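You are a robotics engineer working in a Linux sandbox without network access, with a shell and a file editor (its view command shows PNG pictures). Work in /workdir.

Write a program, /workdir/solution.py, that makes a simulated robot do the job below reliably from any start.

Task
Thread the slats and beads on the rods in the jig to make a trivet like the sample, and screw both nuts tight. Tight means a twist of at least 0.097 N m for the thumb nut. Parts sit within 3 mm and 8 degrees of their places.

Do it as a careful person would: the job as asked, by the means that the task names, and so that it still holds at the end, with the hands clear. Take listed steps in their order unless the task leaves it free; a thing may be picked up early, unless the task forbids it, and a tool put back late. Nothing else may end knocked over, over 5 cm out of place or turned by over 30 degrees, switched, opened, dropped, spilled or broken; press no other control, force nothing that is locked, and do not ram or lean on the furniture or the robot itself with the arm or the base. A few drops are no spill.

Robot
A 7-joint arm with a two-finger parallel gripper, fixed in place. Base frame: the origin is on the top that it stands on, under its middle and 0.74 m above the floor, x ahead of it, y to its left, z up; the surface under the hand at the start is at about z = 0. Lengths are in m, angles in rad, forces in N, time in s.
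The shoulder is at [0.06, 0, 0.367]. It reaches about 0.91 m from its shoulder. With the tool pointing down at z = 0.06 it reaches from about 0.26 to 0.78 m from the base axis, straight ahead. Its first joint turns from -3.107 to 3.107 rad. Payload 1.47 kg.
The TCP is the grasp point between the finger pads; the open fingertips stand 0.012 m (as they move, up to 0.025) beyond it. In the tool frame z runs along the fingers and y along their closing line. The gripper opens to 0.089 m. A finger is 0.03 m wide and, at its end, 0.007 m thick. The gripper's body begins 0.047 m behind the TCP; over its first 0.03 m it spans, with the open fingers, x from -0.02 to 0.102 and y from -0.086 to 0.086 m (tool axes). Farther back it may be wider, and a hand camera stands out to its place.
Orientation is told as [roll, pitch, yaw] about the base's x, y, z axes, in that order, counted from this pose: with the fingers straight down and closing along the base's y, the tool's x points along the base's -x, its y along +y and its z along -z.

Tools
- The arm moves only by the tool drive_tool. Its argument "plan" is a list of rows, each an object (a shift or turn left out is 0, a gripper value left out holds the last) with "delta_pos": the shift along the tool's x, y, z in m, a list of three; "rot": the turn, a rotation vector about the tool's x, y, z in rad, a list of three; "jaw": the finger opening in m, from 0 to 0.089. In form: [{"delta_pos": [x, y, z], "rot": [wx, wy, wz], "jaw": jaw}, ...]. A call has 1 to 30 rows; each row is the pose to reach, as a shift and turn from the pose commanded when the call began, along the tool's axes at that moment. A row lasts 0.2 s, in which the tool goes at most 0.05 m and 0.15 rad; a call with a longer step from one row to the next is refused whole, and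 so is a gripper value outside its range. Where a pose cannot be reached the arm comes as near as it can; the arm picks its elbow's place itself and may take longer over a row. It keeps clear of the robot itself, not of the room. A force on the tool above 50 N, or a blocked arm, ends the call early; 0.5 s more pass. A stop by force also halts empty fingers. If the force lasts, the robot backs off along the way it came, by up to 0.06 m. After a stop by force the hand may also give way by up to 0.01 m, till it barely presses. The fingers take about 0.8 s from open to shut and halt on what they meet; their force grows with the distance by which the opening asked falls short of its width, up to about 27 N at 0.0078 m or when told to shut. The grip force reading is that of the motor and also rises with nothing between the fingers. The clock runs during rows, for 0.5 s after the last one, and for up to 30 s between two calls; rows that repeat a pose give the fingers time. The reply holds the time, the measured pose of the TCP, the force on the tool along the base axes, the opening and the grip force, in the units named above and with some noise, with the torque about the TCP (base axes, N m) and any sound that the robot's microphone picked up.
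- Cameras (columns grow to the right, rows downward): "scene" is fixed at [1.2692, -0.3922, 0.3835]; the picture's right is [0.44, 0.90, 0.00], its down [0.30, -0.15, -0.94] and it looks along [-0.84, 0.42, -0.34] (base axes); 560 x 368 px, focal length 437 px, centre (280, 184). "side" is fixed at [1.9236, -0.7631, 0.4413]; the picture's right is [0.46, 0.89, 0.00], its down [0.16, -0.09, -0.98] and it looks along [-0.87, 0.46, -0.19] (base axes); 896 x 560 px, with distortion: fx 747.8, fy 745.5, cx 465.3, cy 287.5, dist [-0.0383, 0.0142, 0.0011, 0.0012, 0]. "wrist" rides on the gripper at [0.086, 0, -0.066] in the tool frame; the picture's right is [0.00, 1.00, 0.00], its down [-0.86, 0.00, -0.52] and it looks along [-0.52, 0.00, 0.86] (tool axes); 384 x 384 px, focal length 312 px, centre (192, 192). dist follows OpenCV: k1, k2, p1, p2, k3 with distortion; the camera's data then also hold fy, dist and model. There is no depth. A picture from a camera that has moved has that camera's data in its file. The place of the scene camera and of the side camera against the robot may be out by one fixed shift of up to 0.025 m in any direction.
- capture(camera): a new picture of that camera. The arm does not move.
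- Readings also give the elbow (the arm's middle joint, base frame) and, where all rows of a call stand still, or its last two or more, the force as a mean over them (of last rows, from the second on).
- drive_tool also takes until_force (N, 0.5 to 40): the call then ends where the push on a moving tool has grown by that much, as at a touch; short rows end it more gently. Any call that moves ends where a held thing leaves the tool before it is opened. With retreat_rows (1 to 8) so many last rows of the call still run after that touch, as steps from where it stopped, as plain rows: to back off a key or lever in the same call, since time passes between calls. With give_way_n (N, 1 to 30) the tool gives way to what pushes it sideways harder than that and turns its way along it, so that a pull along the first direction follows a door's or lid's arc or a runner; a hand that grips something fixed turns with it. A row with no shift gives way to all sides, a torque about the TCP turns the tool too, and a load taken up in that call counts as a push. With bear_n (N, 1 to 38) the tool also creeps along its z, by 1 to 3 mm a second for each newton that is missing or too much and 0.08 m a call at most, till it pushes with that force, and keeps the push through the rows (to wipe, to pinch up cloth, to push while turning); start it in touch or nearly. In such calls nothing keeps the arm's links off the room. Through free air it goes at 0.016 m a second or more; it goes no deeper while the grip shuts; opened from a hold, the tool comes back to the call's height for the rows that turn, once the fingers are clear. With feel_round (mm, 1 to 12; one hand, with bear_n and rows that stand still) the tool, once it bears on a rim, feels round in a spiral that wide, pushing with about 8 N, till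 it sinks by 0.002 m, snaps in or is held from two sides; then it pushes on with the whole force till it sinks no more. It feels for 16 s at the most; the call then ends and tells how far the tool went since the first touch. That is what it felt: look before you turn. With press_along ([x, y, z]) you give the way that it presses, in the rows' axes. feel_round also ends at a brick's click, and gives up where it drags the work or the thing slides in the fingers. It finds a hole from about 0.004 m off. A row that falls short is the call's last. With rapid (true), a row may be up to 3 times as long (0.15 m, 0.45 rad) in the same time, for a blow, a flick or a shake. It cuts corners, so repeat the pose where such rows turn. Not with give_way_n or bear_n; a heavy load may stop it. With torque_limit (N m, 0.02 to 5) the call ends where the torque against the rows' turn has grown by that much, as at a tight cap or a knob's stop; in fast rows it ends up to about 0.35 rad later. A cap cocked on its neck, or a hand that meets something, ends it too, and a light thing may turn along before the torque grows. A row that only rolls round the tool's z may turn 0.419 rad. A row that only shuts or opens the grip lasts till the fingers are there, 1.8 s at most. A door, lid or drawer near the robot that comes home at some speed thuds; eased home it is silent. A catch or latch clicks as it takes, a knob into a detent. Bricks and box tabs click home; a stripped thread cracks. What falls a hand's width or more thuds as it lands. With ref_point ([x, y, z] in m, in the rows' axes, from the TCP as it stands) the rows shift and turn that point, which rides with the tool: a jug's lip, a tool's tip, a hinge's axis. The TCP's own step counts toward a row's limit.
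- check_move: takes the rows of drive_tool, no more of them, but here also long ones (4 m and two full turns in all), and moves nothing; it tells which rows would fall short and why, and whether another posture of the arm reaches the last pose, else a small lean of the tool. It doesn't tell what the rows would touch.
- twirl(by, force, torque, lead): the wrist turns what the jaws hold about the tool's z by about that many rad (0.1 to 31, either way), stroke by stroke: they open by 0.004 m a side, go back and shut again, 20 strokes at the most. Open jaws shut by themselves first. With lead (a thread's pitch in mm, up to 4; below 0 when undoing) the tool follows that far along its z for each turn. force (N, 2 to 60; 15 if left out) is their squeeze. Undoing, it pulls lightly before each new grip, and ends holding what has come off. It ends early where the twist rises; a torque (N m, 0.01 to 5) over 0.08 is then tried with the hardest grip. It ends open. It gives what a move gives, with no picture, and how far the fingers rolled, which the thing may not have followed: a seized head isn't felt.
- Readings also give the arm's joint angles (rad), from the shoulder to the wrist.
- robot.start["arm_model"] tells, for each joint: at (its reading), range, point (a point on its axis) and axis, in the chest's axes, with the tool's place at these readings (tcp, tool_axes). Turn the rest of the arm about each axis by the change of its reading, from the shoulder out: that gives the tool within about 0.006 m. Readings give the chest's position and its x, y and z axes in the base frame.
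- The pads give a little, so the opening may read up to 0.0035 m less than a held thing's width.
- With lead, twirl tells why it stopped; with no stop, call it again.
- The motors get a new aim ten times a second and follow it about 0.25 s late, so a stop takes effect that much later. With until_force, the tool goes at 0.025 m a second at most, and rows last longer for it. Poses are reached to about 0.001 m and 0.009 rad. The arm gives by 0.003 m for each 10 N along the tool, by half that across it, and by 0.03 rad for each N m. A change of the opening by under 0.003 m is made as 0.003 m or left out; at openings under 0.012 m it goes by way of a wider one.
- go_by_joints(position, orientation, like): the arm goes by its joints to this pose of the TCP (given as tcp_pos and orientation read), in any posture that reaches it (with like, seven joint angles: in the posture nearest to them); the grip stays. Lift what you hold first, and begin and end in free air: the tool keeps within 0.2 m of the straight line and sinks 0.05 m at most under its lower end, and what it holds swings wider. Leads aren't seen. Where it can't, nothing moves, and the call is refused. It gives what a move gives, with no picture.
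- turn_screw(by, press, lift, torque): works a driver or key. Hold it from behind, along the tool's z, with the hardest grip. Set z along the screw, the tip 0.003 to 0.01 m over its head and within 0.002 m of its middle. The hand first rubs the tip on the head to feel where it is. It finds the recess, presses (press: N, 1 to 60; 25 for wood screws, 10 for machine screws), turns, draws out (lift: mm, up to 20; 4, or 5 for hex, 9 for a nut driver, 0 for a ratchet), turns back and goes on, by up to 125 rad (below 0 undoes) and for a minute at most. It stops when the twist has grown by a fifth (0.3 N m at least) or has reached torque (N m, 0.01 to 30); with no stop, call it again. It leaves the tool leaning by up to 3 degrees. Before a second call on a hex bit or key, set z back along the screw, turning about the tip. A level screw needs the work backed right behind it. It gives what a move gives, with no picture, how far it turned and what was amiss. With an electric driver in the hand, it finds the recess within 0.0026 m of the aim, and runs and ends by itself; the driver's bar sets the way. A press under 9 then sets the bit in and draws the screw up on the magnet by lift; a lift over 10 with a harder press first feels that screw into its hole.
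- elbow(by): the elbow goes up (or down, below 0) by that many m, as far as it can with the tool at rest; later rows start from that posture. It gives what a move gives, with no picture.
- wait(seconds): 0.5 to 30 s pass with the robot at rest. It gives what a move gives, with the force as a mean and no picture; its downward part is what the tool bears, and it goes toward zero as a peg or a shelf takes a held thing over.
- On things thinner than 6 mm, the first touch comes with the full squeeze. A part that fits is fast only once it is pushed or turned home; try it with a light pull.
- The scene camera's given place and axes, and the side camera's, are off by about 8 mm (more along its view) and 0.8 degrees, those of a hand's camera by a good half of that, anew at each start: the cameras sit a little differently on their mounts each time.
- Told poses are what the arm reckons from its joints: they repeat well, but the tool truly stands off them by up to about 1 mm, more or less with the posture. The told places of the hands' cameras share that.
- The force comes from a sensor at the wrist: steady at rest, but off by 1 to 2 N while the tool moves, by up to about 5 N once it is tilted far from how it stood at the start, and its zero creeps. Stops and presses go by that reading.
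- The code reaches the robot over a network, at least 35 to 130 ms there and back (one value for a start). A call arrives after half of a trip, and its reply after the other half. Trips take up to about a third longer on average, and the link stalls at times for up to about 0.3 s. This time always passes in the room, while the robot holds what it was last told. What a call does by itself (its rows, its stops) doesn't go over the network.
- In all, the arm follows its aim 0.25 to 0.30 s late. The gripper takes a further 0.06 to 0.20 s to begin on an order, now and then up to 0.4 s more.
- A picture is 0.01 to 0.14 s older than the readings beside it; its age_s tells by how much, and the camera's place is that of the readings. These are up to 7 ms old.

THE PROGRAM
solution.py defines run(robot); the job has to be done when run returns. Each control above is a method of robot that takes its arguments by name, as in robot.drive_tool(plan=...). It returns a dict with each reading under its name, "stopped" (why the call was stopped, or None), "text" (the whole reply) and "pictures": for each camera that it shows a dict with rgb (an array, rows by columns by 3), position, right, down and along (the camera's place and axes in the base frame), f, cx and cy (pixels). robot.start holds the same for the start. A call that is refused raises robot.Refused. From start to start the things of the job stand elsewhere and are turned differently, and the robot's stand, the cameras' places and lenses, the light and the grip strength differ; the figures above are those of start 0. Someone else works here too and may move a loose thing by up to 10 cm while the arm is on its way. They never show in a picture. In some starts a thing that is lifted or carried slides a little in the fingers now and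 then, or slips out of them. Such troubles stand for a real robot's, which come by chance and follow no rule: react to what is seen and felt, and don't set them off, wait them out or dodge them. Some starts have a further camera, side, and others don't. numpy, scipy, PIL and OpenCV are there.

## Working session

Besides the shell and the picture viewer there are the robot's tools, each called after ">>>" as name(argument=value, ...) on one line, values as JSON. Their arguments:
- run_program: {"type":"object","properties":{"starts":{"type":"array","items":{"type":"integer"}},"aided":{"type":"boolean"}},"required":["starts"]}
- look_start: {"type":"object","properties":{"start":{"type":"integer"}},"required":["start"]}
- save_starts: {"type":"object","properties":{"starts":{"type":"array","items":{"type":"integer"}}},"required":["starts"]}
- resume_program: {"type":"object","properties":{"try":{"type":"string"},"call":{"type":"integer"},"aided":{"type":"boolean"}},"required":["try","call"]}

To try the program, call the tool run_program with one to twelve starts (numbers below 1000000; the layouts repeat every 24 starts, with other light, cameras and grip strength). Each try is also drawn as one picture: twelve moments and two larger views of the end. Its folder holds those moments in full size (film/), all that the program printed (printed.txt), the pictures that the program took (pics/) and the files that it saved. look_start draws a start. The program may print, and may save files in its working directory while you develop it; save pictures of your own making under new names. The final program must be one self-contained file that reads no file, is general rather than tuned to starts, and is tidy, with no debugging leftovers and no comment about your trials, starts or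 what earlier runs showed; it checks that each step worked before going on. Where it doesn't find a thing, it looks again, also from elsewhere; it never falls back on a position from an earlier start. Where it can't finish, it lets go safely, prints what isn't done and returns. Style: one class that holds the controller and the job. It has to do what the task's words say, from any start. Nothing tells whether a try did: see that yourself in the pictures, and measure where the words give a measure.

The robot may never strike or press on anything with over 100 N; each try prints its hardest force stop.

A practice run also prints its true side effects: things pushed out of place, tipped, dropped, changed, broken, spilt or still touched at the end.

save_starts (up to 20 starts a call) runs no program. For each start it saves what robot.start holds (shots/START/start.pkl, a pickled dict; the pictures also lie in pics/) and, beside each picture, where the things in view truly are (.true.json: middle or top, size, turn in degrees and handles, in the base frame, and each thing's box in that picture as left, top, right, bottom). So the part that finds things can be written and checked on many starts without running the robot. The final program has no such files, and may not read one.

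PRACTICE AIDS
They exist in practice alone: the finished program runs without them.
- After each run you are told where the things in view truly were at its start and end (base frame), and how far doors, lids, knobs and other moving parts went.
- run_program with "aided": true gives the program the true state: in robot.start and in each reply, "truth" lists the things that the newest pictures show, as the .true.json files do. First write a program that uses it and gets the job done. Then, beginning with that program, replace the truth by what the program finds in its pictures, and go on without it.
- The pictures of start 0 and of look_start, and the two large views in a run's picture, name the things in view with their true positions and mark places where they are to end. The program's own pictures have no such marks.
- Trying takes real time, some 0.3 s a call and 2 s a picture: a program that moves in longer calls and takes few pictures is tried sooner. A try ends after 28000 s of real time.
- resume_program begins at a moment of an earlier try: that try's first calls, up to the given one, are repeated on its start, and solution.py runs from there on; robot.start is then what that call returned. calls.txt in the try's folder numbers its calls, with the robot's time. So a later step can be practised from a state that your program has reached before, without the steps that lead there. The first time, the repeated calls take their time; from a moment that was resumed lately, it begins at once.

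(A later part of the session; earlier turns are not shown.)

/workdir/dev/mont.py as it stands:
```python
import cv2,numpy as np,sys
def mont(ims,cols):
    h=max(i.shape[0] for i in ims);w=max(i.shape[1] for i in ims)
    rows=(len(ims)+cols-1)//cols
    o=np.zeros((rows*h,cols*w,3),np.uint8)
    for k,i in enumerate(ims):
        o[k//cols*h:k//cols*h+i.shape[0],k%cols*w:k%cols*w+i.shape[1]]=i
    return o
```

View /workdir/view/scene0.png

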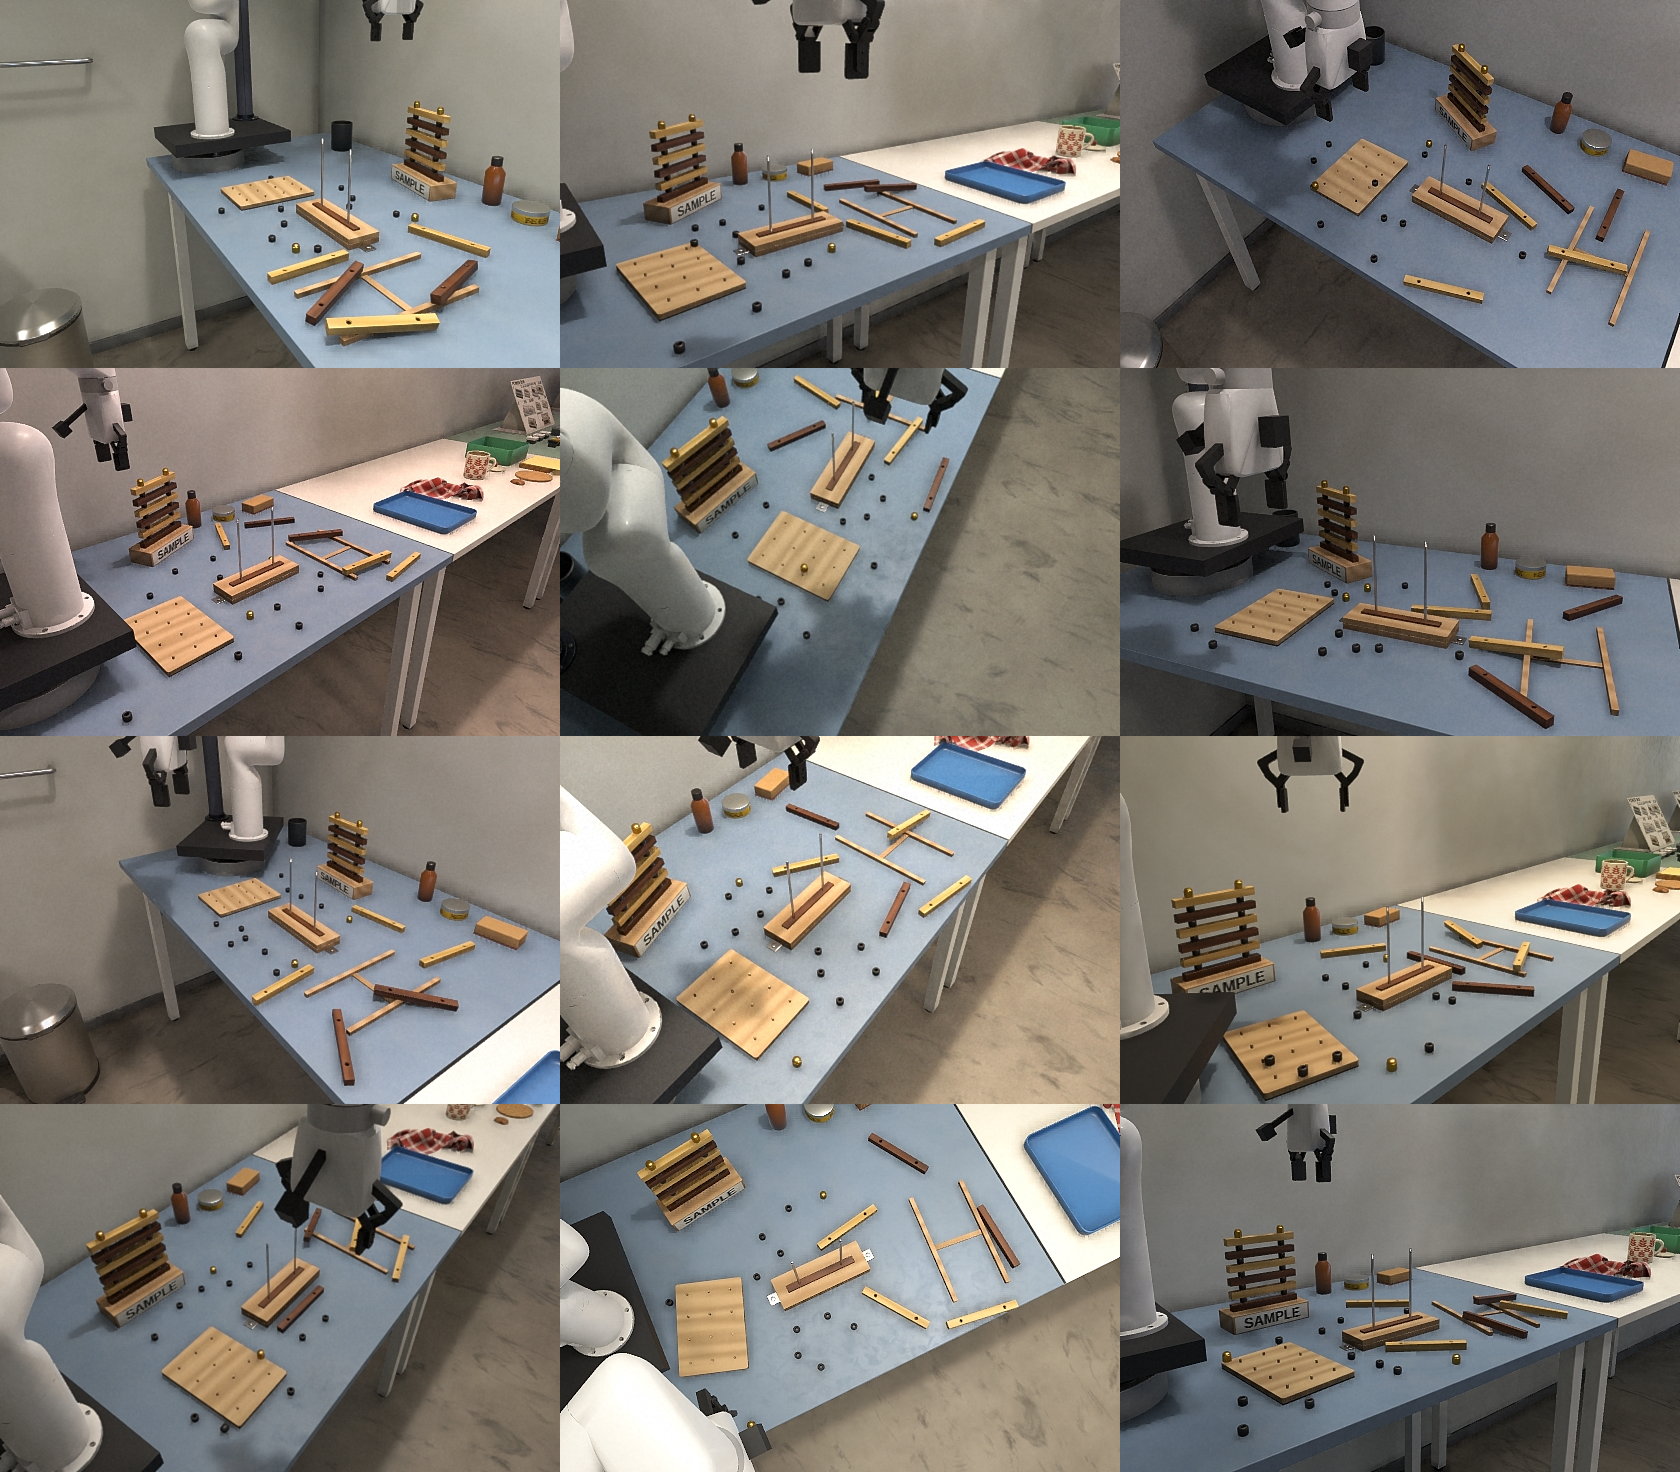

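View /workdir/view/scene1.png

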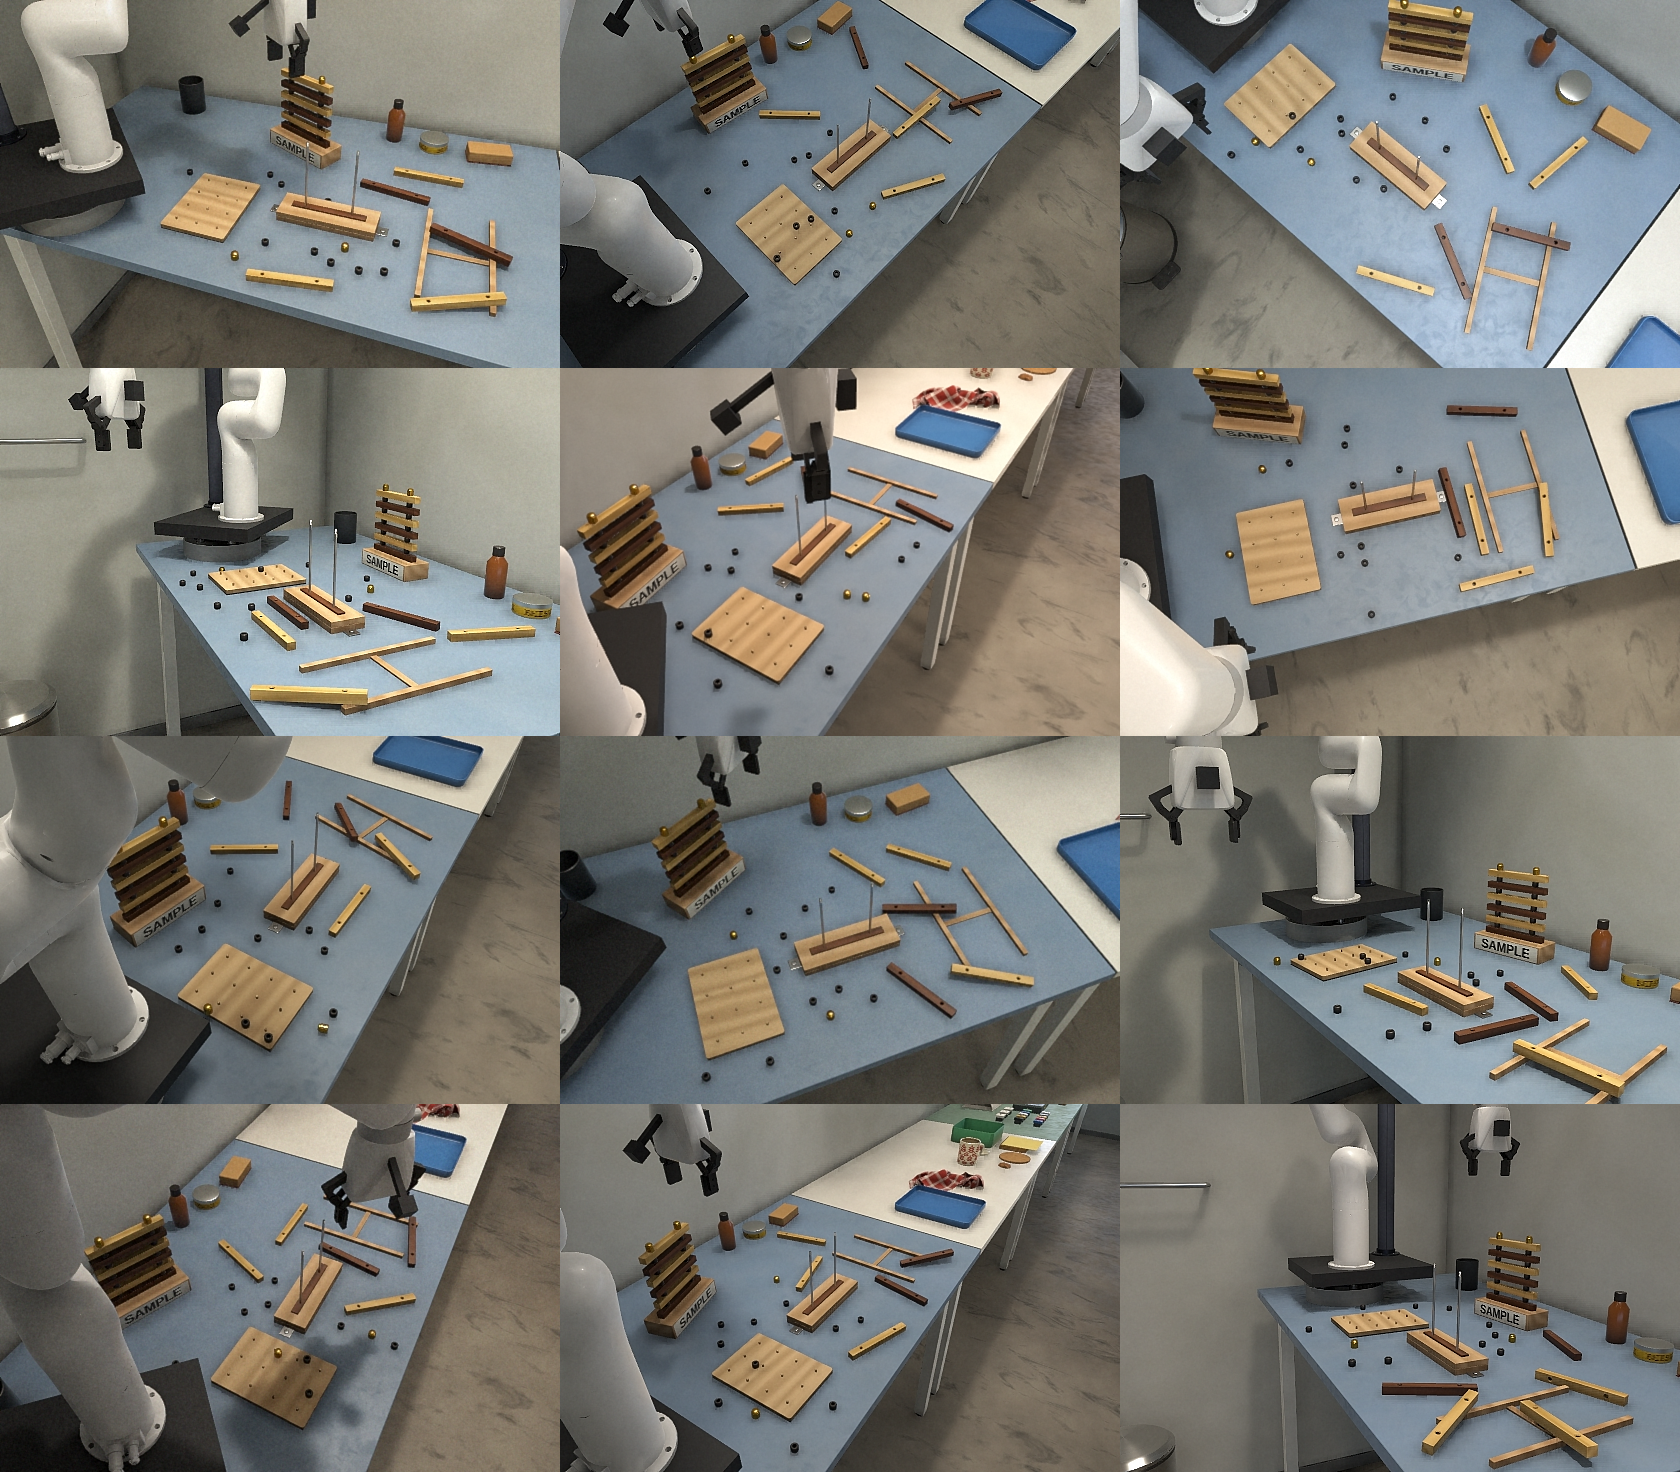

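View /workdir/view/wrist.png

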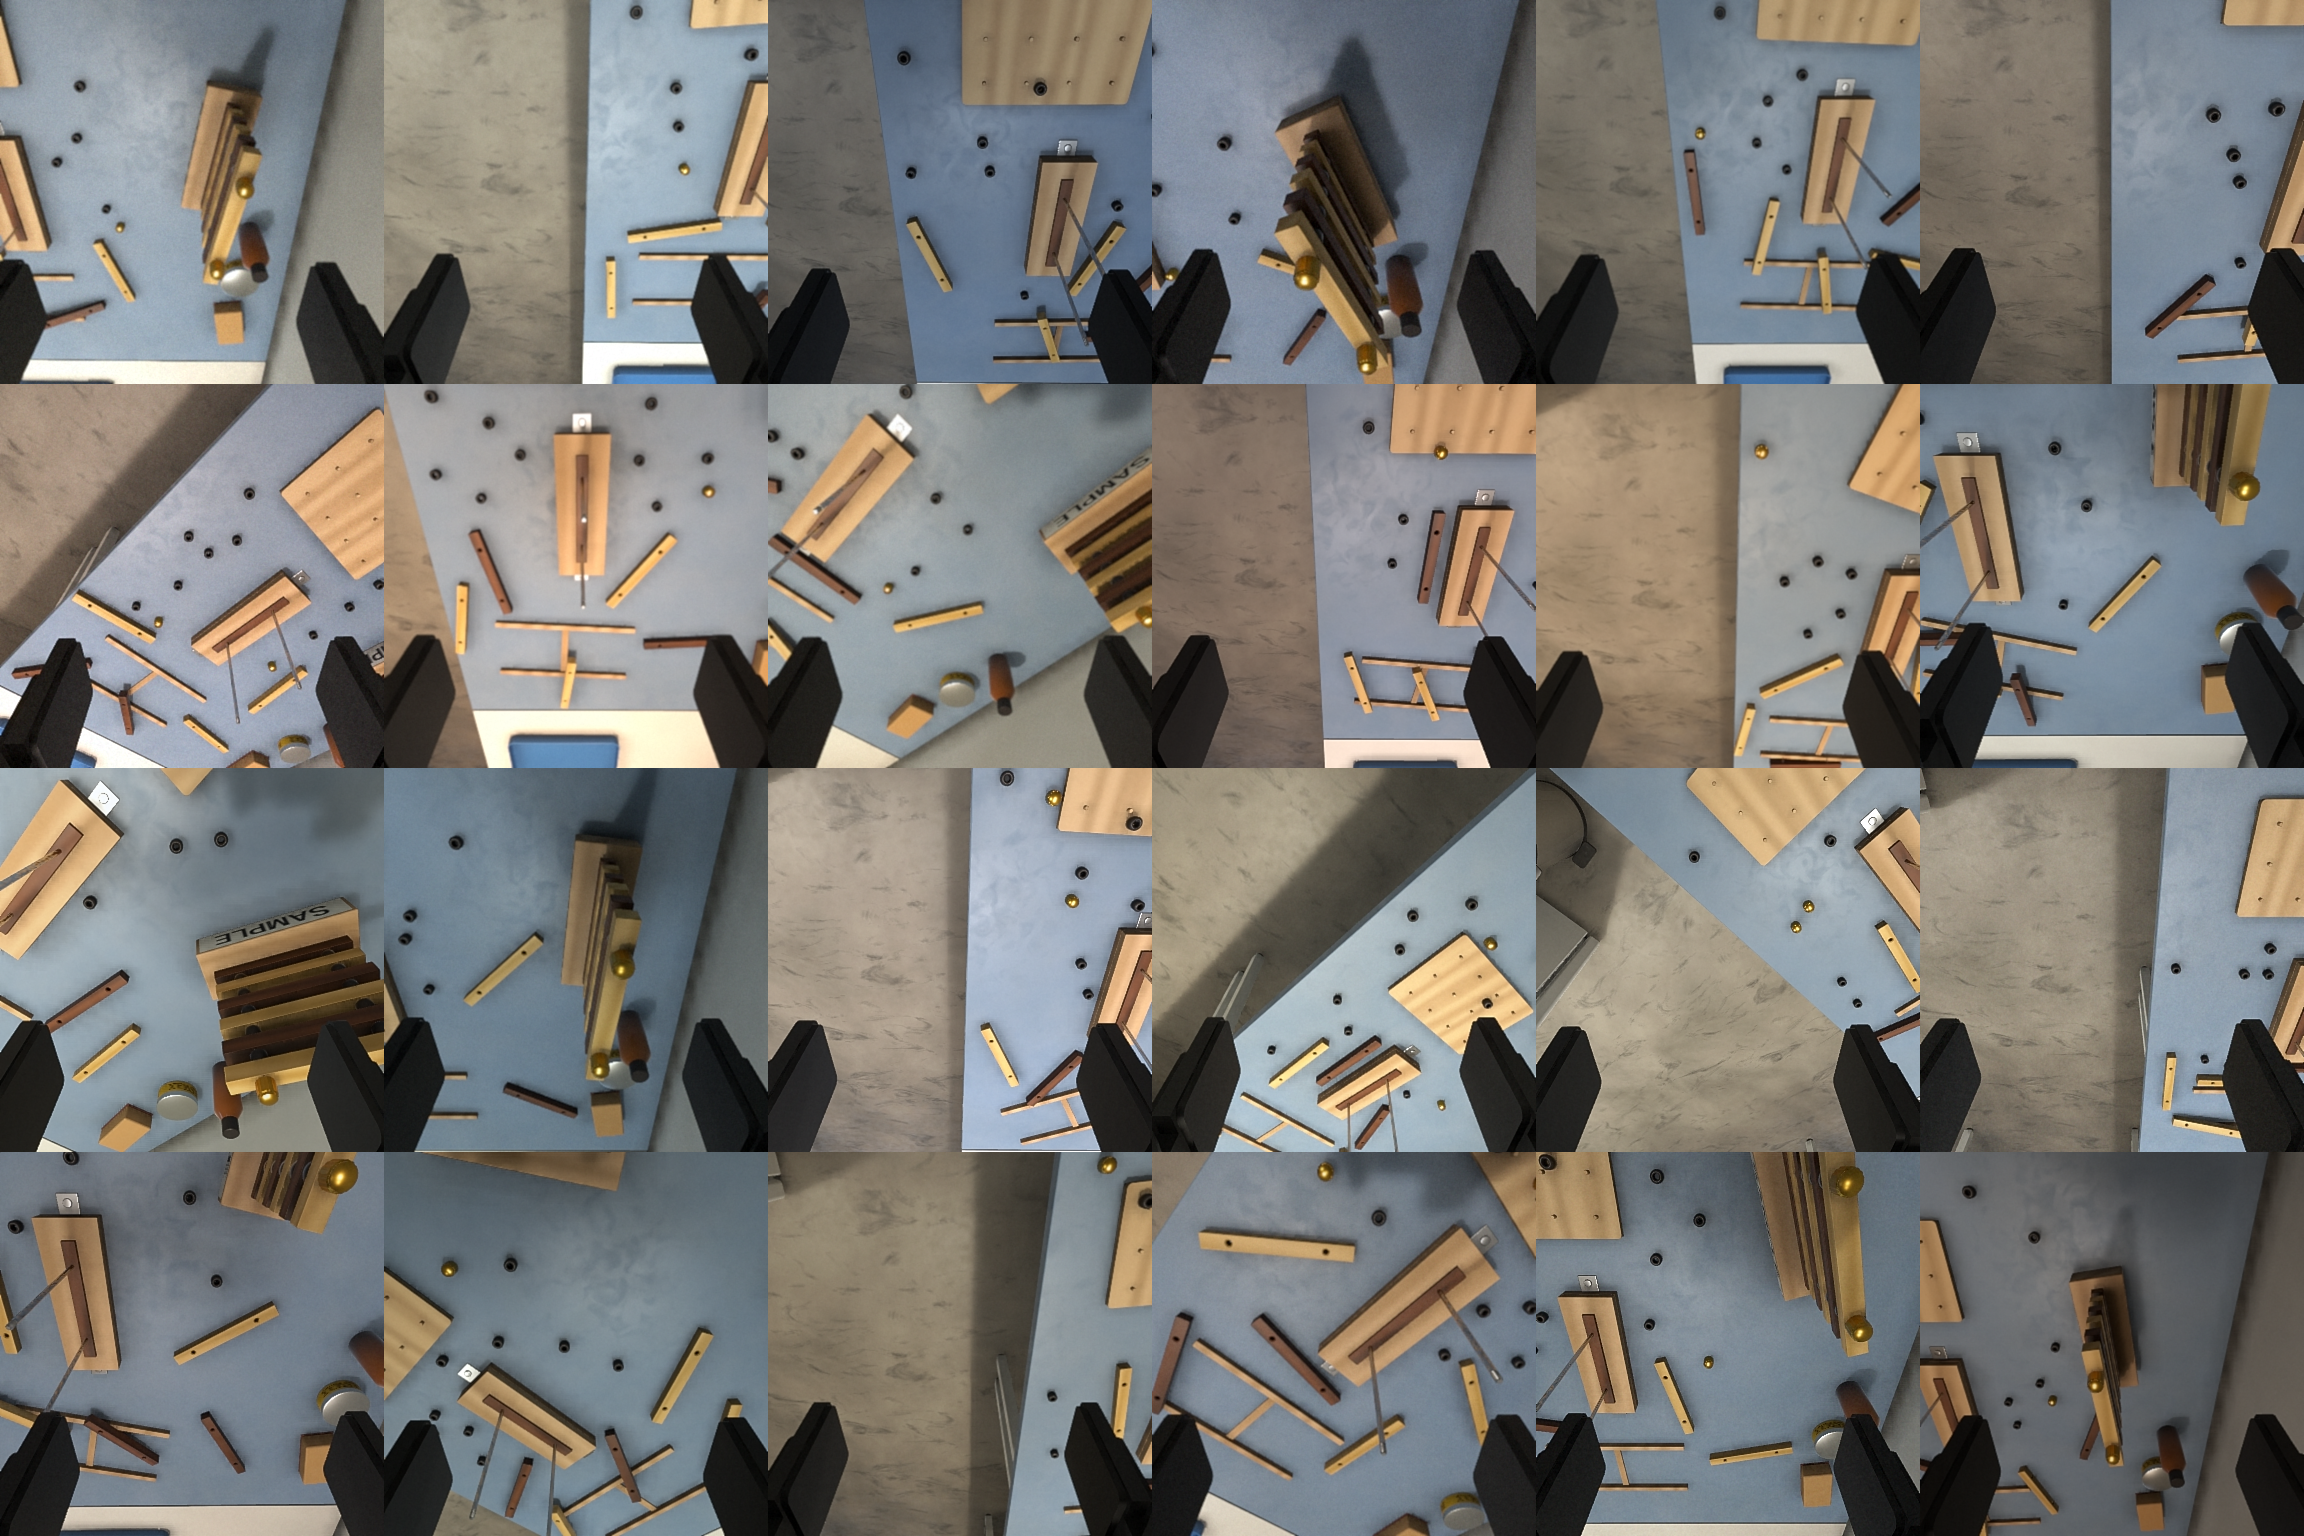

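```bash
cd /workdir; cat > dev/truth.py <<'E'
import json,pickle,glob,numpy as np
def truth(s):
    T={}
    for f in glob.glob(f'/workdir/shots/{s}/pics/*.true.json'):
        for t in json.load(open(f))['things']:
            T[(t['name'],tuple(t['centre']))]=t
    return sorted(T.values(),key=lambda t:t['name'])
if __name__=='__main__':
  for s in range(24):
    d=pickle.load(open(f'/workdir/shots/{s}/start.pkl','rb'))
    T=truth(s)
    print('==',s,d['tcp_pos'],d['orientation'],d['chest position'],list(d['pictures']),d['pictures']['wrist']['f'], len(T))
    print('  beads',' '.join('(%.0f,%.0f,%.0f%s)'%(*(np.array(t['centre'])*1000),'' if t['tilt']==0 else ' T%d'%t['tilt']) for t in T if 'bead' in t['name']))
    print('  nuts',' '.join('(%.0f,%.0f,%.0f%s)'%(*(np.array(t['centre'])*1000),'' if t['tilt']==0 else ' T%d'%t['tilt']) for t in T if 'nut' in t['name']))
    print('  slats',' '.join('%s(%.0f,%.0f,%.0f y%d%s)'%(t['name'][0],*(np.array(t['centre'])*1000),t['yaw'],'' if t['tilt']==0 else ' T%d'%t['tilt']) for t in T if 'slat' in t['name']))
    print('  sizes',{(t['name'],tuple(t['size'])) for t in T})
E
python3 dev/truth.py
```

```text
== 0 [0.4008, 0.3528, 0.3651] [0.0, 0.0, 0.0] [0.0001, 0.0002, 0.3669] ['scene', 'wrist', 'side'] 311.6 16
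  beads (456,18,6) (410,212,6) (482,194,6) (604,220,6) (520,158,6) (399,-101,6) (578,-63,6) (656,-8,6) (530,-12,6)
  nuts (640,239,9) (637,-43,9)
  slats d(794,-60,14 y118 T8) d(860,115,15 y-68 T12) p(704,-54,8 y92) p(892,-53,17 y-107 T17) p(744,219,8 y18)
  sizes {('thumb nut', (0.015, 0.015, 0.017)), ('pale slat', (0.153, 0.016, 0.015)), ('dark slat', (0.153, 0.016, 0.015)), ('black bead', (0.014, 0.014, 0.013))}
== 1 [0.3872, -0.3245, 0.3494] [0.0, 0.002, 0.0] [-0.0, -0.0002, 0.3668] ['scene', 'wrist', 'side'] 311.6 16
  beads (389,-200,6) (304,-259,6) (441,-188,6) (393,66,6) (337,72,6) (390,-6,6) (349,-114,6) (502,97,6) (182,-284,6) (301,-22,18)
  nuts (492,-27,9)
  slats d(773,105,8 y-18) d(827,13,15 y-10 T6) p(761,-263,8 y4) p(620,-166,8 y101) p(603,64,8 y91)
  sizes {('thumb nut', (0.015, 0.015, 0.017)), ('pale slat', (0.153, 0.016, 0.015)), ('dark slat', (0.153, 0.016, 0.015)), ('black bead', (0.014, 0.014, 0.013))}
== 2 [0.3973, -0.2057, 0.3168] [-0.002, 0.0, 0.003] [-0.0001, -0.0001, 0.367] ['scene', 'wrist', 'side'] 311.6 16
  beads (359,-273,6) (213,-74,6) (557,13,6) (221,-138,6) (745,-100,6) (504,-278,6) (459,-183,6) (426,30,6) (501,-172,6) (390,-121,18)
  nuts (415,67,9)
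  slats d(713,95,8 y-23) d(855,104,8 y-87) p(653,-258,8 y-160) p(855,-44,16 y19 T3) p(662,1,8 y162)
  sizes {('thumb nut', (0.015, 0.015, 0.017)), ('pale slat', (0.153, 0.016, 0.015)), ('dark slat', (0.153, 0.016, 0.015)), ('black bead', (0.014, 0.014, 0.013))}
== 3 [0.3116, 0.2799, 0.2608] [0.0, 0.0, 0.0] [0.0002, -0.0, 0.367] ['scene', 'wrist', 'side'] 311.6 16
  beads (360,145,6) (422,46,6) (428,-211,6) (80,-195,6) (464,137,6) (559,-148,6) (287,-200,6) (605,-104,6) (264,87,6) (440,-134,6)
  nuts (565,27,9)
  slats d(738,38,18 y152) d(719,209,8 y-27) p(782,-217,8 y7) p(717,-155,18 y173) p(560,230,8 y64)
  sizes {('thumb nut', (0.015, 0.015, 0.017)), ('pale slat', (0.153, 0.016, 0.015)), ('dark slat', (0.153, 0.016, 0.015)), ('black bead', (0.014, 0.014, 0.013))}
== 4 [0.4069, -0.2241, 0.3619] [0.0, 0.0, 0.0] [0.0, 0.0001, 0.367] ['scene', 'wrist', 'side'] 311.6 16
  beads (333,-237,6) (539,-139,6) (496,-186,6) (164,-60,6) (368,42,6) (402,-132,6) (180,-103,6) (436,-174,6) (140,-181,6) (271,62,6)
  nuts (260,-113,21)
  slats d(584,-280,8 y-177) d(577,76,8 y146) p(668,-166,13 y-9 T4) p(778,-47,18 y12) p(729,101,8 y74 T90)
  sizes {('thumb nut', (0.015, 0.015, 0.017)), ('pale slat', (0.153, 0.016, 0.015)), ('dark slat', (0.153, 0.016, 0.015)), ('black bead', (0.014, 0.014, 0.013))}
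== 5 [0.4237, -0.3073, 0.2729] [0.002, -0.002, 0.0] [-0.0, 0.0001, 0.367] ['scene', 'wrist', 'side'] 311.6 16
  beads (301,55,6) (492,-171,6) (659,-128,6) (462,112,6) (182,-216,6) (445,-202,6) (439,-136,6) (258,-252,6) (527,-157,6) (339,21,6)
  nuts (393,67,9)
  slats d(754,-207,8 y146) d(848,143,8 y-126) p(739,-85,16 y-3 T6) p(597,17,8 y12) p(621,143,8 y-66)
  sizes {('thumb nut', (0.015, 0.015, 0.017)), ('pale slat', (0.153, 0.016, 0.015)), ('dark slat', (0.153, 0.016, 0.015)), ('black bead', (0.014, 0.014, 0.013))}
== 6 [0.0384, -0.4789, 0.3448] [-0.002, 0.0, 0.0] [-0.0001, 0.0001, 0.3671] ['scene', 'wrist', 'side'] 311.6 16
  beads (219,-505,6) (220,-188,6) (183,-90,6) (325,-270,6) (264,-223,6) (73,-406,6) (141,-418,6) (259,-575,6) (162,-458,6) (135,-487,6)
  nuts (402,-333,9)
  slats d(404,-748,8 y101) d(533,-620,16 y-2 T8) p(472,-316,8 y-36) p(282,-611,8 y51) p(621,-451,8 y-143)
  sizes {('thumb nut', (0.015, 0.015, 0.017)), ('pale slat', (0.153, 0.016, 0.015)), ('dark slat', (0.153, 0.016, 0.015)), ('black bead', (0.014, 0.014, 0.013))}
== 7 [0.4165, -0.029, 0.3702] [0.0, 0.0, 0.0] [-0.0, -0.0001, 0.367] ['scene', 'wrist', 'side'] 311.6 16
  beads (431,-220,6) (463,-163,6) (476,84,6) (368,-138,6) (406,-103,6) (348,61,6) (412,143,6) (414,53,6) (289,87,6) (339,-203,6)
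  nuts (206,-214,9)
  slats d(587,-165,8 y13) d(733,169,8 y93) p(838,-48,16 y-7 T6) p(680,-232,8 y167) p(584,69,8 y-35)
  sizes {('thumb nut', (0.015, 0.015, 0.017)), ('pale slat', (0.153, 0.016, 0.015)), ('dark slat', (0.153, 0.016, 0.015)), ('black bead', (0.014, 0.014, 0.013))}
== 8 [0.3235, -0.2371, 0.3536] [0.0, 0.002, 0.0] [-0.0001, -0.0001, 0.367] ['scene', 'wrist', 'side'] 311.6 16
  beads (128,-412,6) (479,-309,6) (367,-272,6) (92,-278,18) (308,-442,6) (58,-234,18) (88,-184,18) (288,-469,6) (243,-300,6) (412,-229,6)
  nuts (510,-354,9)
  slats d(331,-552,8 y-104) d(477,-458,8 y44) p(477,-648,18 y157) p(567,-279,8 y105) p(645,-546,17 y-157 T16)
  sizes {('thumb nut', (0.015, 0.015, 0.017)), ('pale slat', (0.153, 0.016, 0.015)), ('dark slat', (0.153, 0.016, 0.015)), ('black bead', (0.014, 0.014, 0.013))}
== 9 [0.4261, -0.2149, 0.3585] [0.002, 0.0, 0.0] [0.0, 0.0002, 0.3671] ['scene', 'wrist', 'side'] 311.6 16
  beads (416,133,6) (610,95,6) (499,-132,6) (382,-187,6) (532,92,6) (255,-138,7 T90) (239,-83,6) (571,-142,6) (323,110,6) (482,131,6)
  nuts (408,-97,21)
  slats d(564,-85,8 y179) d(821,56,16 y21 T7) p(835,-186,13 y17 T4) p(862,-51,18 y-158) p(753,209,8 y-164)
  sizes {('thumb nut', (0.015, 0.015, 0.017)), ('pale slat', (0.153, 0.016, 0.015)), ('dark slat', (0.153, 0.016, 0.015)), ('black bead', (0.014, 0.014, 0.013))}
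== 10 [0.2536, -0.3282, 0.3152] [0.0, 0.002, 0.002] [-0.0, 0.0001, 0.3669] ['scene', 'wrist', 'side'] 311.6 16
  beads (386,-154,6) (456,-156,6) (403,64,6) (168,15,6) (399,-246,6) (496,-200,6) (357,-14,6) (366,-204,6) (482,100,6) (423,13,6)
  nuts (226,-288,9)
  slats d(863,-158,8 y-89 T90) d(761,113,8 y120) p(746,-294,8 y172) p(579,2,8 y11) p(591,-202,8 y-56)
  sizes {('thumb nut', (0.015, 0.015, 0.017)), ('pale slat', (0.153, 0.016, 0.015)), ('dark slat', (0.153, 0.016, 0.015)), ('black bead', (0.014, 0.014, 0.013))}
== 11 [0.4532, 0.0947, 0.3175] [0.0, 0.0, 0.0] [0.0001, 0.0001, 0.367] ['scene', 'wrist', 'side'] 311.6 16
  beads (424,28,6) (244,-234,6) (172,-164,6) (410,-185,6) (417,-226,6) (648,21,6) (139,-244,6) (394,-123,6) (493,63,6) (331,36,6)
  nuts (524,-258,9)
  slats d(710,-186,14 y-84 T11) d(861,-66,16 y3 T7) p(528,-175,8 y-36) p(863,-174,13 y117 T6) p(631,111,8 y142)
  sizes {('thumb nut', (0.015, 0.015, 0.017)), ('pale slat', (0.153, 0.016, 0.015)), ('dark slat', (0.153, 0.016, 0.015)), ('black bead', (0.014, 0.014, 0.013))}
== 12 [0.447, -0.1205, 0.2828] [0.0, 0.0, 0.002] [-0.0, -0.0001, 0.367] ['scene', 'wrist', 'side'] 311.6 16
  beads (406,-399,6) (441,-438,6) (259,1,6) (493,-235,6) (430,-135,6) (480,-460,6) (320,-297,6) (545,-406,6) (393,-360,6) (424,-88,6)
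  nuts (254,-309,9)
  slats d(640,-268,8 y127) d(658,-475,18 y115) p(318,-408,8 y-35) p(545,-574,13 y-23 T5) p(742,-254,8 y-45)
  sizes {('thumb nut', (0.015, 0.015, 0.017)), ('pale slat', (0.153, 0.016, 0.015)), ('dark slat', (0.153, 0.016, 0.015)), ('black bead', (0.014, 0.014, 0.013))}
== 13 [0.3491, 0.2693, 0.3024] [0.0, 0.002, -0.002] [0.0001, -0.0001, 0.3671] ['scene', 'wrist', 'side'] 311.6 16
  beads (231,-94,18) (539,62,6) (423,66,6) (298,-202,6) (335,141,6) (227,144,6) (397,-97,6) (456,51,6) (343,-78,18) (309,-68,18)
  nuts (466,-149,9)
  slats d(872,-132,16 y158 T6) d(799,212,8 y58) p(569,-181,8 y153) p(720,-63,17 y-4 T7) p(505,172,8 y134)
  sizes {('thumb nut', (0.015, 0.015, 0.017)), ('pale slat', (0.153, 0.016, 0.015)), ('dark slat', (0.153, 0.016, 0.015)), ('black bead', (0.014, 0.014, 0.013))}
== 14 [0.3369, -0.2756, 0.3219] [-0.003, 0.0, 0.0] [-0.0002, 0.0001, 0.367] ['scene', 'wrist', 'side'] 311.6 16
  beads (373,-22,6) (355,-125,6) (509,91,6) (423,87,6) (257,-225,6) (485,-98,6) (297,-84,18) (540,-76,6) (582,71,6) (396,-44,6 T180)
  nuts (391,-130,9)
  slats d(736,-97,8 y-28) d(821,37,18 y-155) p(676,-199,8 y24) p(646,155,8 y150) p(774,197,8 y-99)
  sizes {('thumb nut', (0.015, 0.015, 0.017)), ('pale slat', (0.153, 0.016, 0.015)), ('dark slat', (0.153, 0.016, 0.015)), ('black bead', (0.014, 0.014, 0.013))}
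== 15 [-0.0188, -0.3944, 0.3183] [0.0, 0.0, 0.0] [-0.0, 0.0001, 0.3671] ['scene', 'wrist', 'side'] 311.6 16
  beads (38,-231,6) (55,-306,6) (308,-525,6) (439,-125,6) (197,-408,6) (194,-178,18) (263,-390,6) (106,-318,6) (430,-275,6)
  nuts (96,-192,9) (462,-202,9)
  slats d(337,-392,8 y-44) d(543,-339,8 y159) p(342,-481,8 y-44) p(470,-676,14 y-171 T7) p(701,-367,8 y29)
  sizes {('thumb nut', (0.015, 0.015, 0.017)), ('pale slat', (0.153, 0.016, 0.015)), ('dark slat', (0.153, 0.016, 0.015)), ('black bead', (0.014, 0.014, 0.013))}
== 16 [0.38, 0.1244, 0.3699] [0.0, 0.002, -0.001] [0.0001, -0.0, 0.367] ['scene', 'wrist', 'side'] 311.6 16
  beads (207,102,6) (643,358,6) (249,372,6) (261,429,6) (389,85,6) (198,202,18) (203,392,6) (370,264,6) (597,321,6) (146,245,6)
  nuts (461,248,9)
  slats d(696,455,8 y-56) d(457,649,8 y-95) p(376,732,8 y34) p(551,408,8 y38) p(310,573,8 y-8)
  sizes {('thumb nut', (0.015, 0.015, 0.017)), ('pale slat', (0.153, 0.016, 0.015)), ('dark slat', (0.153, 0.016, 0.015)), ('black bead', (0.014, 0.014, 0.013))}
== 17 [0.3271, -0.227, 0.3335] [0.0, 0.0, 0.0] [0.0001, 0.0001, 0.367] ['scene', 'wrist', 'side'] 311.6 16
  beads (462,2,6) (396,222,6) (505,-26,6) (692,-58,6) (517,142,6) (519,236,6) (506,10,6) (531,272,6) (620,155,6) (496,-130,6)
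  nuts (244,53,9)
  slats d(709,59,9 y-89 T14) d(826,247,8 y-15) p(888,-23,15 y79 T21) p(756,-118,8 y1) p(749,12,8 y-92)
  sizes {('thumb nut', (0.015, 0.015, 0.017)), ('pale slat', (0.153, 0.016, 0.015)), ('dark slat', (0.153, 0.016, 0.015)), ('black bead', (0.014, 0.014, 0.013))}
== 18 [0.4583, 0.0655, 0.3148] [0.0, 0.0, 0.0] [0.0, 0.0, 0.3671] ['scene', 'wrist', 'side'] 311.6 16
  beads (201,-146,18) (299,-259,6) (277,55,6) (375,-59,6) (412,62,6) (412,-183,6) (339,47,6) (442,-134,6) (197,-192,18) (506,95,6)
  nuts (192,-77,21)
  slats d(783,-48,15 y-139 T8) d(800,122,8 y-152) p(724,-200,18 y56) p(531,-180,8 y-2) p(582,108,8 y121)
  sizes {('thumb nut', (0.015, 0.015, 0.017)), ('pale slat', (0.153, 0.016, 0.015)), ('dark slat', (0.153, 0.016, 0.015)), ('black bead', (0.014, 0.014, 0.013))}
== 19 [0.1845, 0.4619, 0.2829] [0.0, 0.0, 0.002] [-0.0, -0.0, 0.3668] ['scene', 'wrist', 'side'] 311.6 16
  beads (324,287,6) (403,122,6) (519,307,6) (419,255,6) (318,54,6) (334,516,6) (452,298,6) (304,446,6) (297,364,6) (199,391,6)
  nuts (461,242,9)
  slats d(592,358,8 y-18) d(527,536,15 y-160 T6) p(705,438,14 y15 T9) p(357,599,8 y163) p(474,684,8 y0)
  sizes {('thumb nut', (0.015, 0.015, 0.017)), ('pale slat', (0.153, 0.016, 0.015)), ('dark slat', (0.153, 0.016, 0.015)), ('black bead', (0.014, 0.014, 0.013))}
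== 20 [0.2716, -0.3634, 0.2902] [0.0, 0.0, 0.0] [-0.0001, -0.0001, 0.3671] ['scene', 'wrist', 'side'] 311.6 16
  beads (328,-65,18) (516,143,6) (494,-224,6) (302,51,6) (633,-136,6) (624,-200,6) (491,84,6) (222,-173,18) (530,62,6) (293,-57,18)
  nuts (191,-216,9)
  slats d(651,80,8 y-16) d(702,-50,8 y-98) p(846,-71,18 y8) p(639,234,8 y148) p(511,-119,8 y-170)
  sizes {('thumb nut', (0.015, 0.015, 0.017)), ('pale slat', (0.153, 0.016, 0.015)), ('dark slat', (0.153, 0.016, 0.015)), ('black bead', (0.014, 0.014, 0.013))}
== 21 [0.2143, -0.4533, 0.2713] [0.0, 0.0, 0.0] [-0.0, 0.0002, 0.3671] ['scene', 'wrist', 'side'] 311.6 16
  beads (287,-296,6) (110,-501,6) (187,-420,6) (283,-244,6) (346,-330,6) (150,-58,6) (127,-324,18) (201,-87,6) (58,-303,18) (358,-236,6)
  nuts (148,-470,9)
  slats d(357,-510,8 y-144) d(360,-673,13 y152 T4) p(213,-520,8 y85) p(428,-274,8 y21) p(510,-427,8 y-45)
  sizes {('thumb nut', (0.015, 0.015, 0.017)), ('pale slat', (0.153, 0.016, 0.015)), ('dark slat', (0.153, 0.016, 0.015)), ('black bead', (0.014, 0.014, 0.013))}
== 22 [0.4142, 0.2068, 0.3261] [0.0, 0.0, 0.0] [-0.0, -0.0, 0.367] ['scene', 'wrist', 'side'] 311.6 16
  beads (528,102,6) (331,23,18) (344,133,6) (573,-78,6) (389,178,6) (517,-46,6) (338,-155,6) (231,25,6) (232,-147,6) (436,122,6)
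  nuts (249,-48,9)
  slats d(885,-106,16 y137 T8) d(724,-104,8 y79) p(661,128,8 y14) p(532,-144,8 y160) p(795,255,8 y103)
  sizes {('thumb nut', (0.015, 0.015, 0.017)), ('pale slat', (0.153, 0.016, 0.015)), ('dark slat', (0.153, 0.016, 0.015)), ('black bead', (0.014, 0.014, 0.013))}
== 23 [0.2455, 0.3066, 0.3562] [-0.002, -0.002, 0.002] [-0.0002, 0.0001, 0.367] ['scene', 'wrist', 'side'] 311.6 16
  beads (515,-157,6) (282,-178,6) (530,-91,6) (573,130,6) (242,205,6) (188,133,6) (478,183,6) (407,216,6) (518,124,6)
  nuts (515,201,9) (420,-119,9)
  slats d(677,-82,8 y65) d(585,271,8 y162) p(795,-109,15 y-54 T9) p(868,7,17 y173 T4) p(765,149,8 y-159 T90)
  sizes {('thumb nut', (0.015, 0.015, 0.017)), ('pale slat', (0.153, 0.016, 0.015)), ('dark slat', (0.153, 0.016, 0.015)), ('black bead', (0.014, 0.014, 0.013))}
```

```bash
cd /workdir; python3 -c "
import sys;sys.path.insert(0,'dev')
from mont import *
a=cv2.imread('shots/8/pics/000_scene.png')[130:300,30:370]
b=cv2.imread('shots/11/pics/000_scene.png')[110:280,70:410]
cv2.imwrite('view/a.png',cv2.resize(mont([a,b],1),None,fx=4,fy=4,interpolation=cv2.INTER_CUBIC))
"
```

```text
(no output)
```

View /workdir/view/a.png

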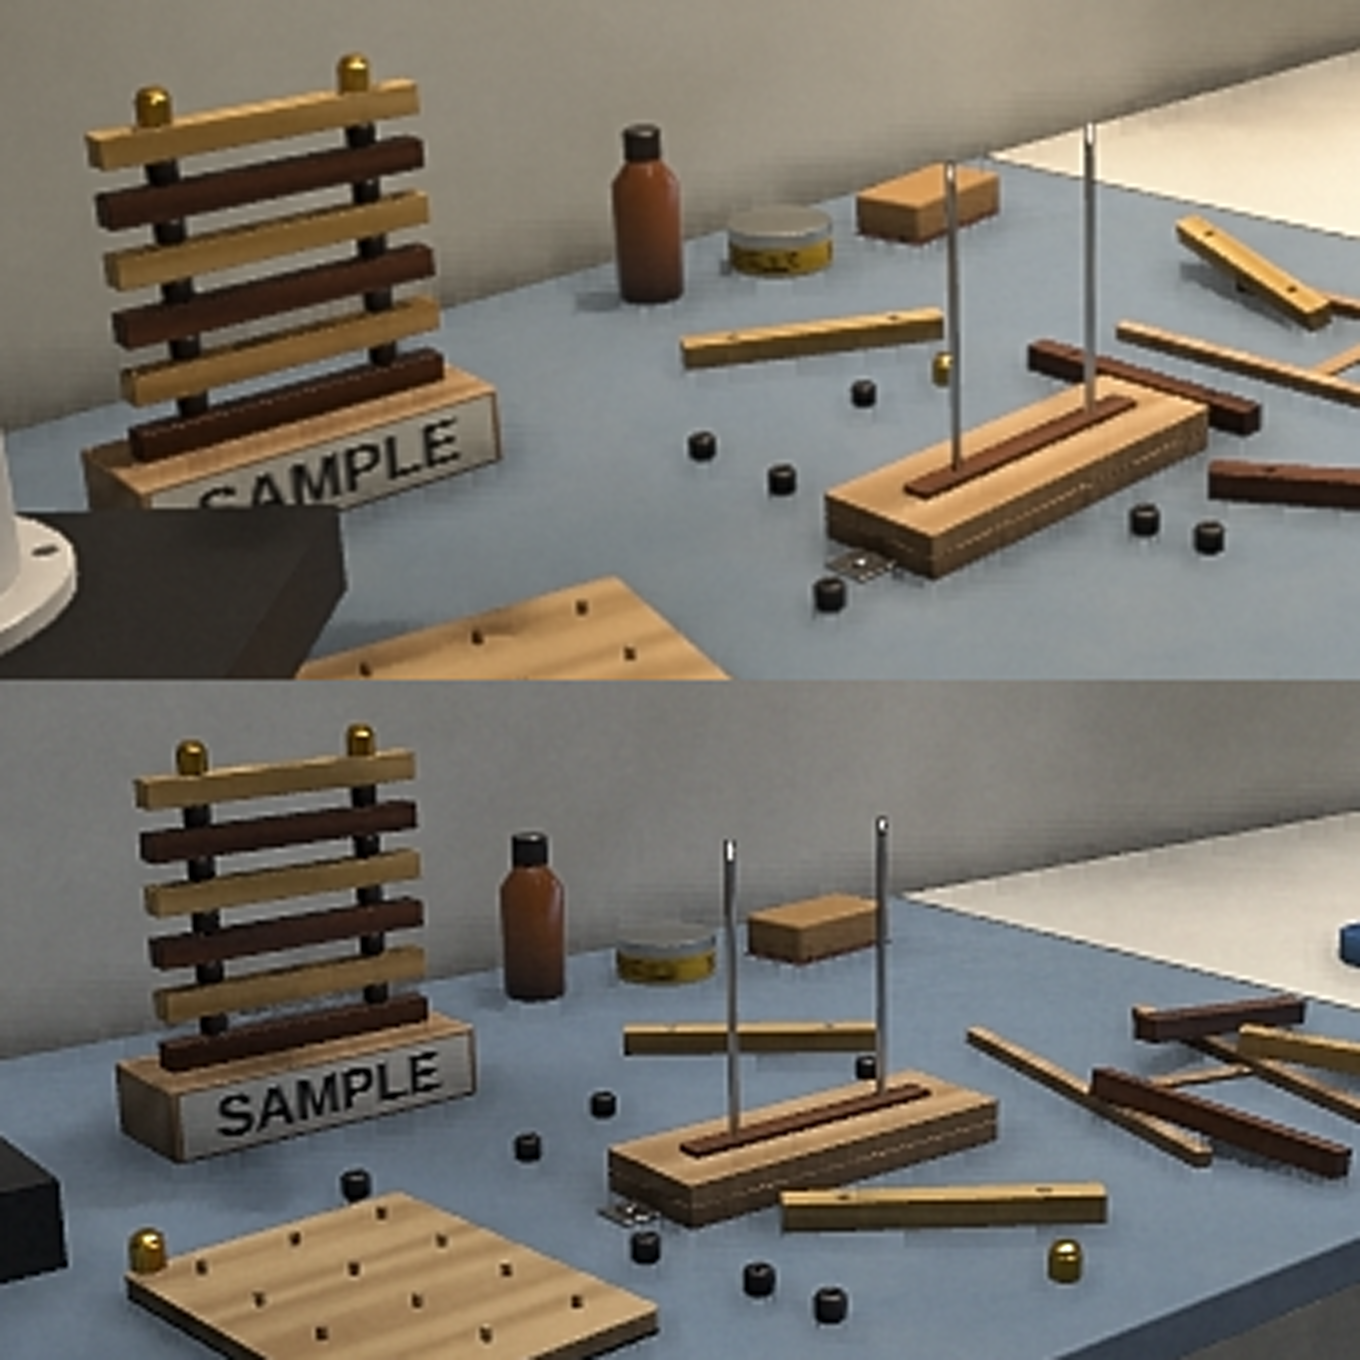

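```bash
cd /workdir; python3 - <<'E'
import pickle,numpy as np
for s in range(0,24,3):
    d=pickle.load(open(f'shots/{s}/start.pkl','rb'))
    m=d['arm_model']; print(s,m['point'][0],m['axis'][0],m['at'],d['chest axes'][0], d['pictures']['wrist']['f'], 'dist' in d['pictures']['wrist'])
E
cat > dev/base.py <<'E'
import numpy as np, pickle, time
from scipy.spatial.transform import Rotation as Rot
R0=np.diag([-1.,1,-1])
def ori(roll=0,pitch=0,yaw=0): return Rot.from_euler('xyz',[roll,pitch,yaw]).as_matrix()@R0
class A:
    def __init__(s,robot):
        s.r=robot; s.take(robot.start); s.log=[]
    def take(s,o):
        s.o=o; s.p=np.array(o['tcp_pos']); s.R=ori(*o['orientation']); return o
    def go(s,p,R=None,jaw=None,step=0.045,**kw):
        p=np.array(p,float); R=s.R if R is None else R
        d=s.R.T@(p-s.p); w=Rot.from_matrix(s.R.T@R).as_rotvec()
        n=int(max(1,np.ceil(np.linalg.norm(d)/step),np.ceil(np.linalg.norm(w)/0.14)))
        rows=[dict(delta_pos=list(d*k/n),rot=list(w*k/n)) for k in range(1,n+1)]
        if jaw is not None:
            for r in rows: r['jaw']=jaw
        t=time.time()
        o=s.take(s.r.drive_tool(plan=rows,**kw))
        print('go',np.round(p,4),'err',np.round((s.p-p)*1000,1),np.round(Rot.from_matrix(s.R@R.T).as_rotvec(),4),o['stopped'],list(o.get('pictures',{})),round(time.time()-t,2),o['clock'])
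        return o
    def snap(s,tag=''):
        t=time.time()
        o=s.r.capture(camera='wrist'); s.log.append((tag,o)); print('snap',len(s.log)-1,tag,round(time.time()-t,2))
        return o
    def save(s): pickle.dump(s.log,open('log.pkl','wb'))
E
cat dev/base.py > solution.py; cat >> solution.py <<'E'
def run(robot):
    a=A(robot)
    o=a.go([0.40,0.1,0.36]); print(o['text']); print(o.keys())
    o=a.snap(); print(o['text']); print(o.keys())
    a.go([0.40,0.1,0.25]); a.snap()
    a.go([0.45,0.08,0.23]); a.snap()
    a.go([0.55,0.0,0.23],ori(0,0,np.pi/2)); a.snap()
    a.go([0.55,0.06,0.23],ori(0,0,np.pi/2),jaw=0.014); a.snap()
    a.go([0.55,0.06,0.23],ori(0,0,np.pi/2),jaw=0.089); a.snap()
    a.go([0.456,0.0,0.23],ori(0,0,0))
    a.go([0.399,-0.101,0.23],ori(0,0,0))
    a.go([0.399,-0.101,0.06]); a.snap()
    a.go([0.399,-0.101,0.03],jaw=0.04); a.snap()
    a.go([0.637,-0.043,0.10],jaw=0.089)
    a.go([0.637,-0.043,0.04]); a.snap()
    a.go([0.66,-0.054,0.06]); o=a.snap()
    print(robot.check_move(plan=[dict(delta_pos=[-0.2,0,0])]))
    print(robot.wait(seconds=0.5)['text'])
    a.save()
E
```

```text
0 [0.06, 0.0, 0.0] [0.0, 0.0, 1.0] [0.67754, 0.048, 0.12811, 1.87483, -0.00663, 1.21946, -2.33351] [1.0, -0.0002, 0.0] 311.6 False
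3 [0.06, 0.0, 0.0] [0.0, 0.0, 1.0] [0.72798, -0.22585, 0.10856, 2.48081, 0.03037, 0.88541, -2.32635] [1.0, -0.0002, 0.0] 311.6 False
6 [0.06, 0.0, 0.0] [0.0, 0.0, 1.0] [-1.61356, 0.02042, -0.00209, 1.96524, -0.00017, 1.15488, 1.52612] [1.0, 0.0002, 0.0] 311.6 False
9 [0.06, 0.0, 0.0] [0.0, 0.0, 1.0] [-0.84596, -0.17645, 0.29461, 2.13122, 0.05568, 1.18106, 2.56459] [1.0, -0.0002, 0.0] 311.6 False
12 [0.06, 0.0, 0.0] [0.0, 0.0, 1.0] [-1.8497, -0.9238, 1.2781, 2.27399, 0.89832, 1.35525, 2.13558] [1.0, 0.0002, 0.0] 311.6 False
15 [0.06, 0.0, 0.0] [0.0, 0.0, 1.0] [-1.86174, -0.21433, 0.08831, 2.29424, 0.02182, 1.06029, 1.35507] [1.0, 0.0002, 0.0] 311.6 False
18 [0.06, 0.0, 0.0] [0.0, 0.0, 1.0] [1.54793, -0.67021, -1.17845, 2.25339, -0.64874, 1.25594, -2.44765] [1.0, -0.0002, 0.0] 311.6 False
21 [0.06, 0.0, 0.0] [0.0, 0.0, 1.0] [-1.18927, 0.09163, -0.05463, 2.09928, 0.00628, 0.95051, 1.89403] [1.0, 0.0, 0.0] 311.6 False
```

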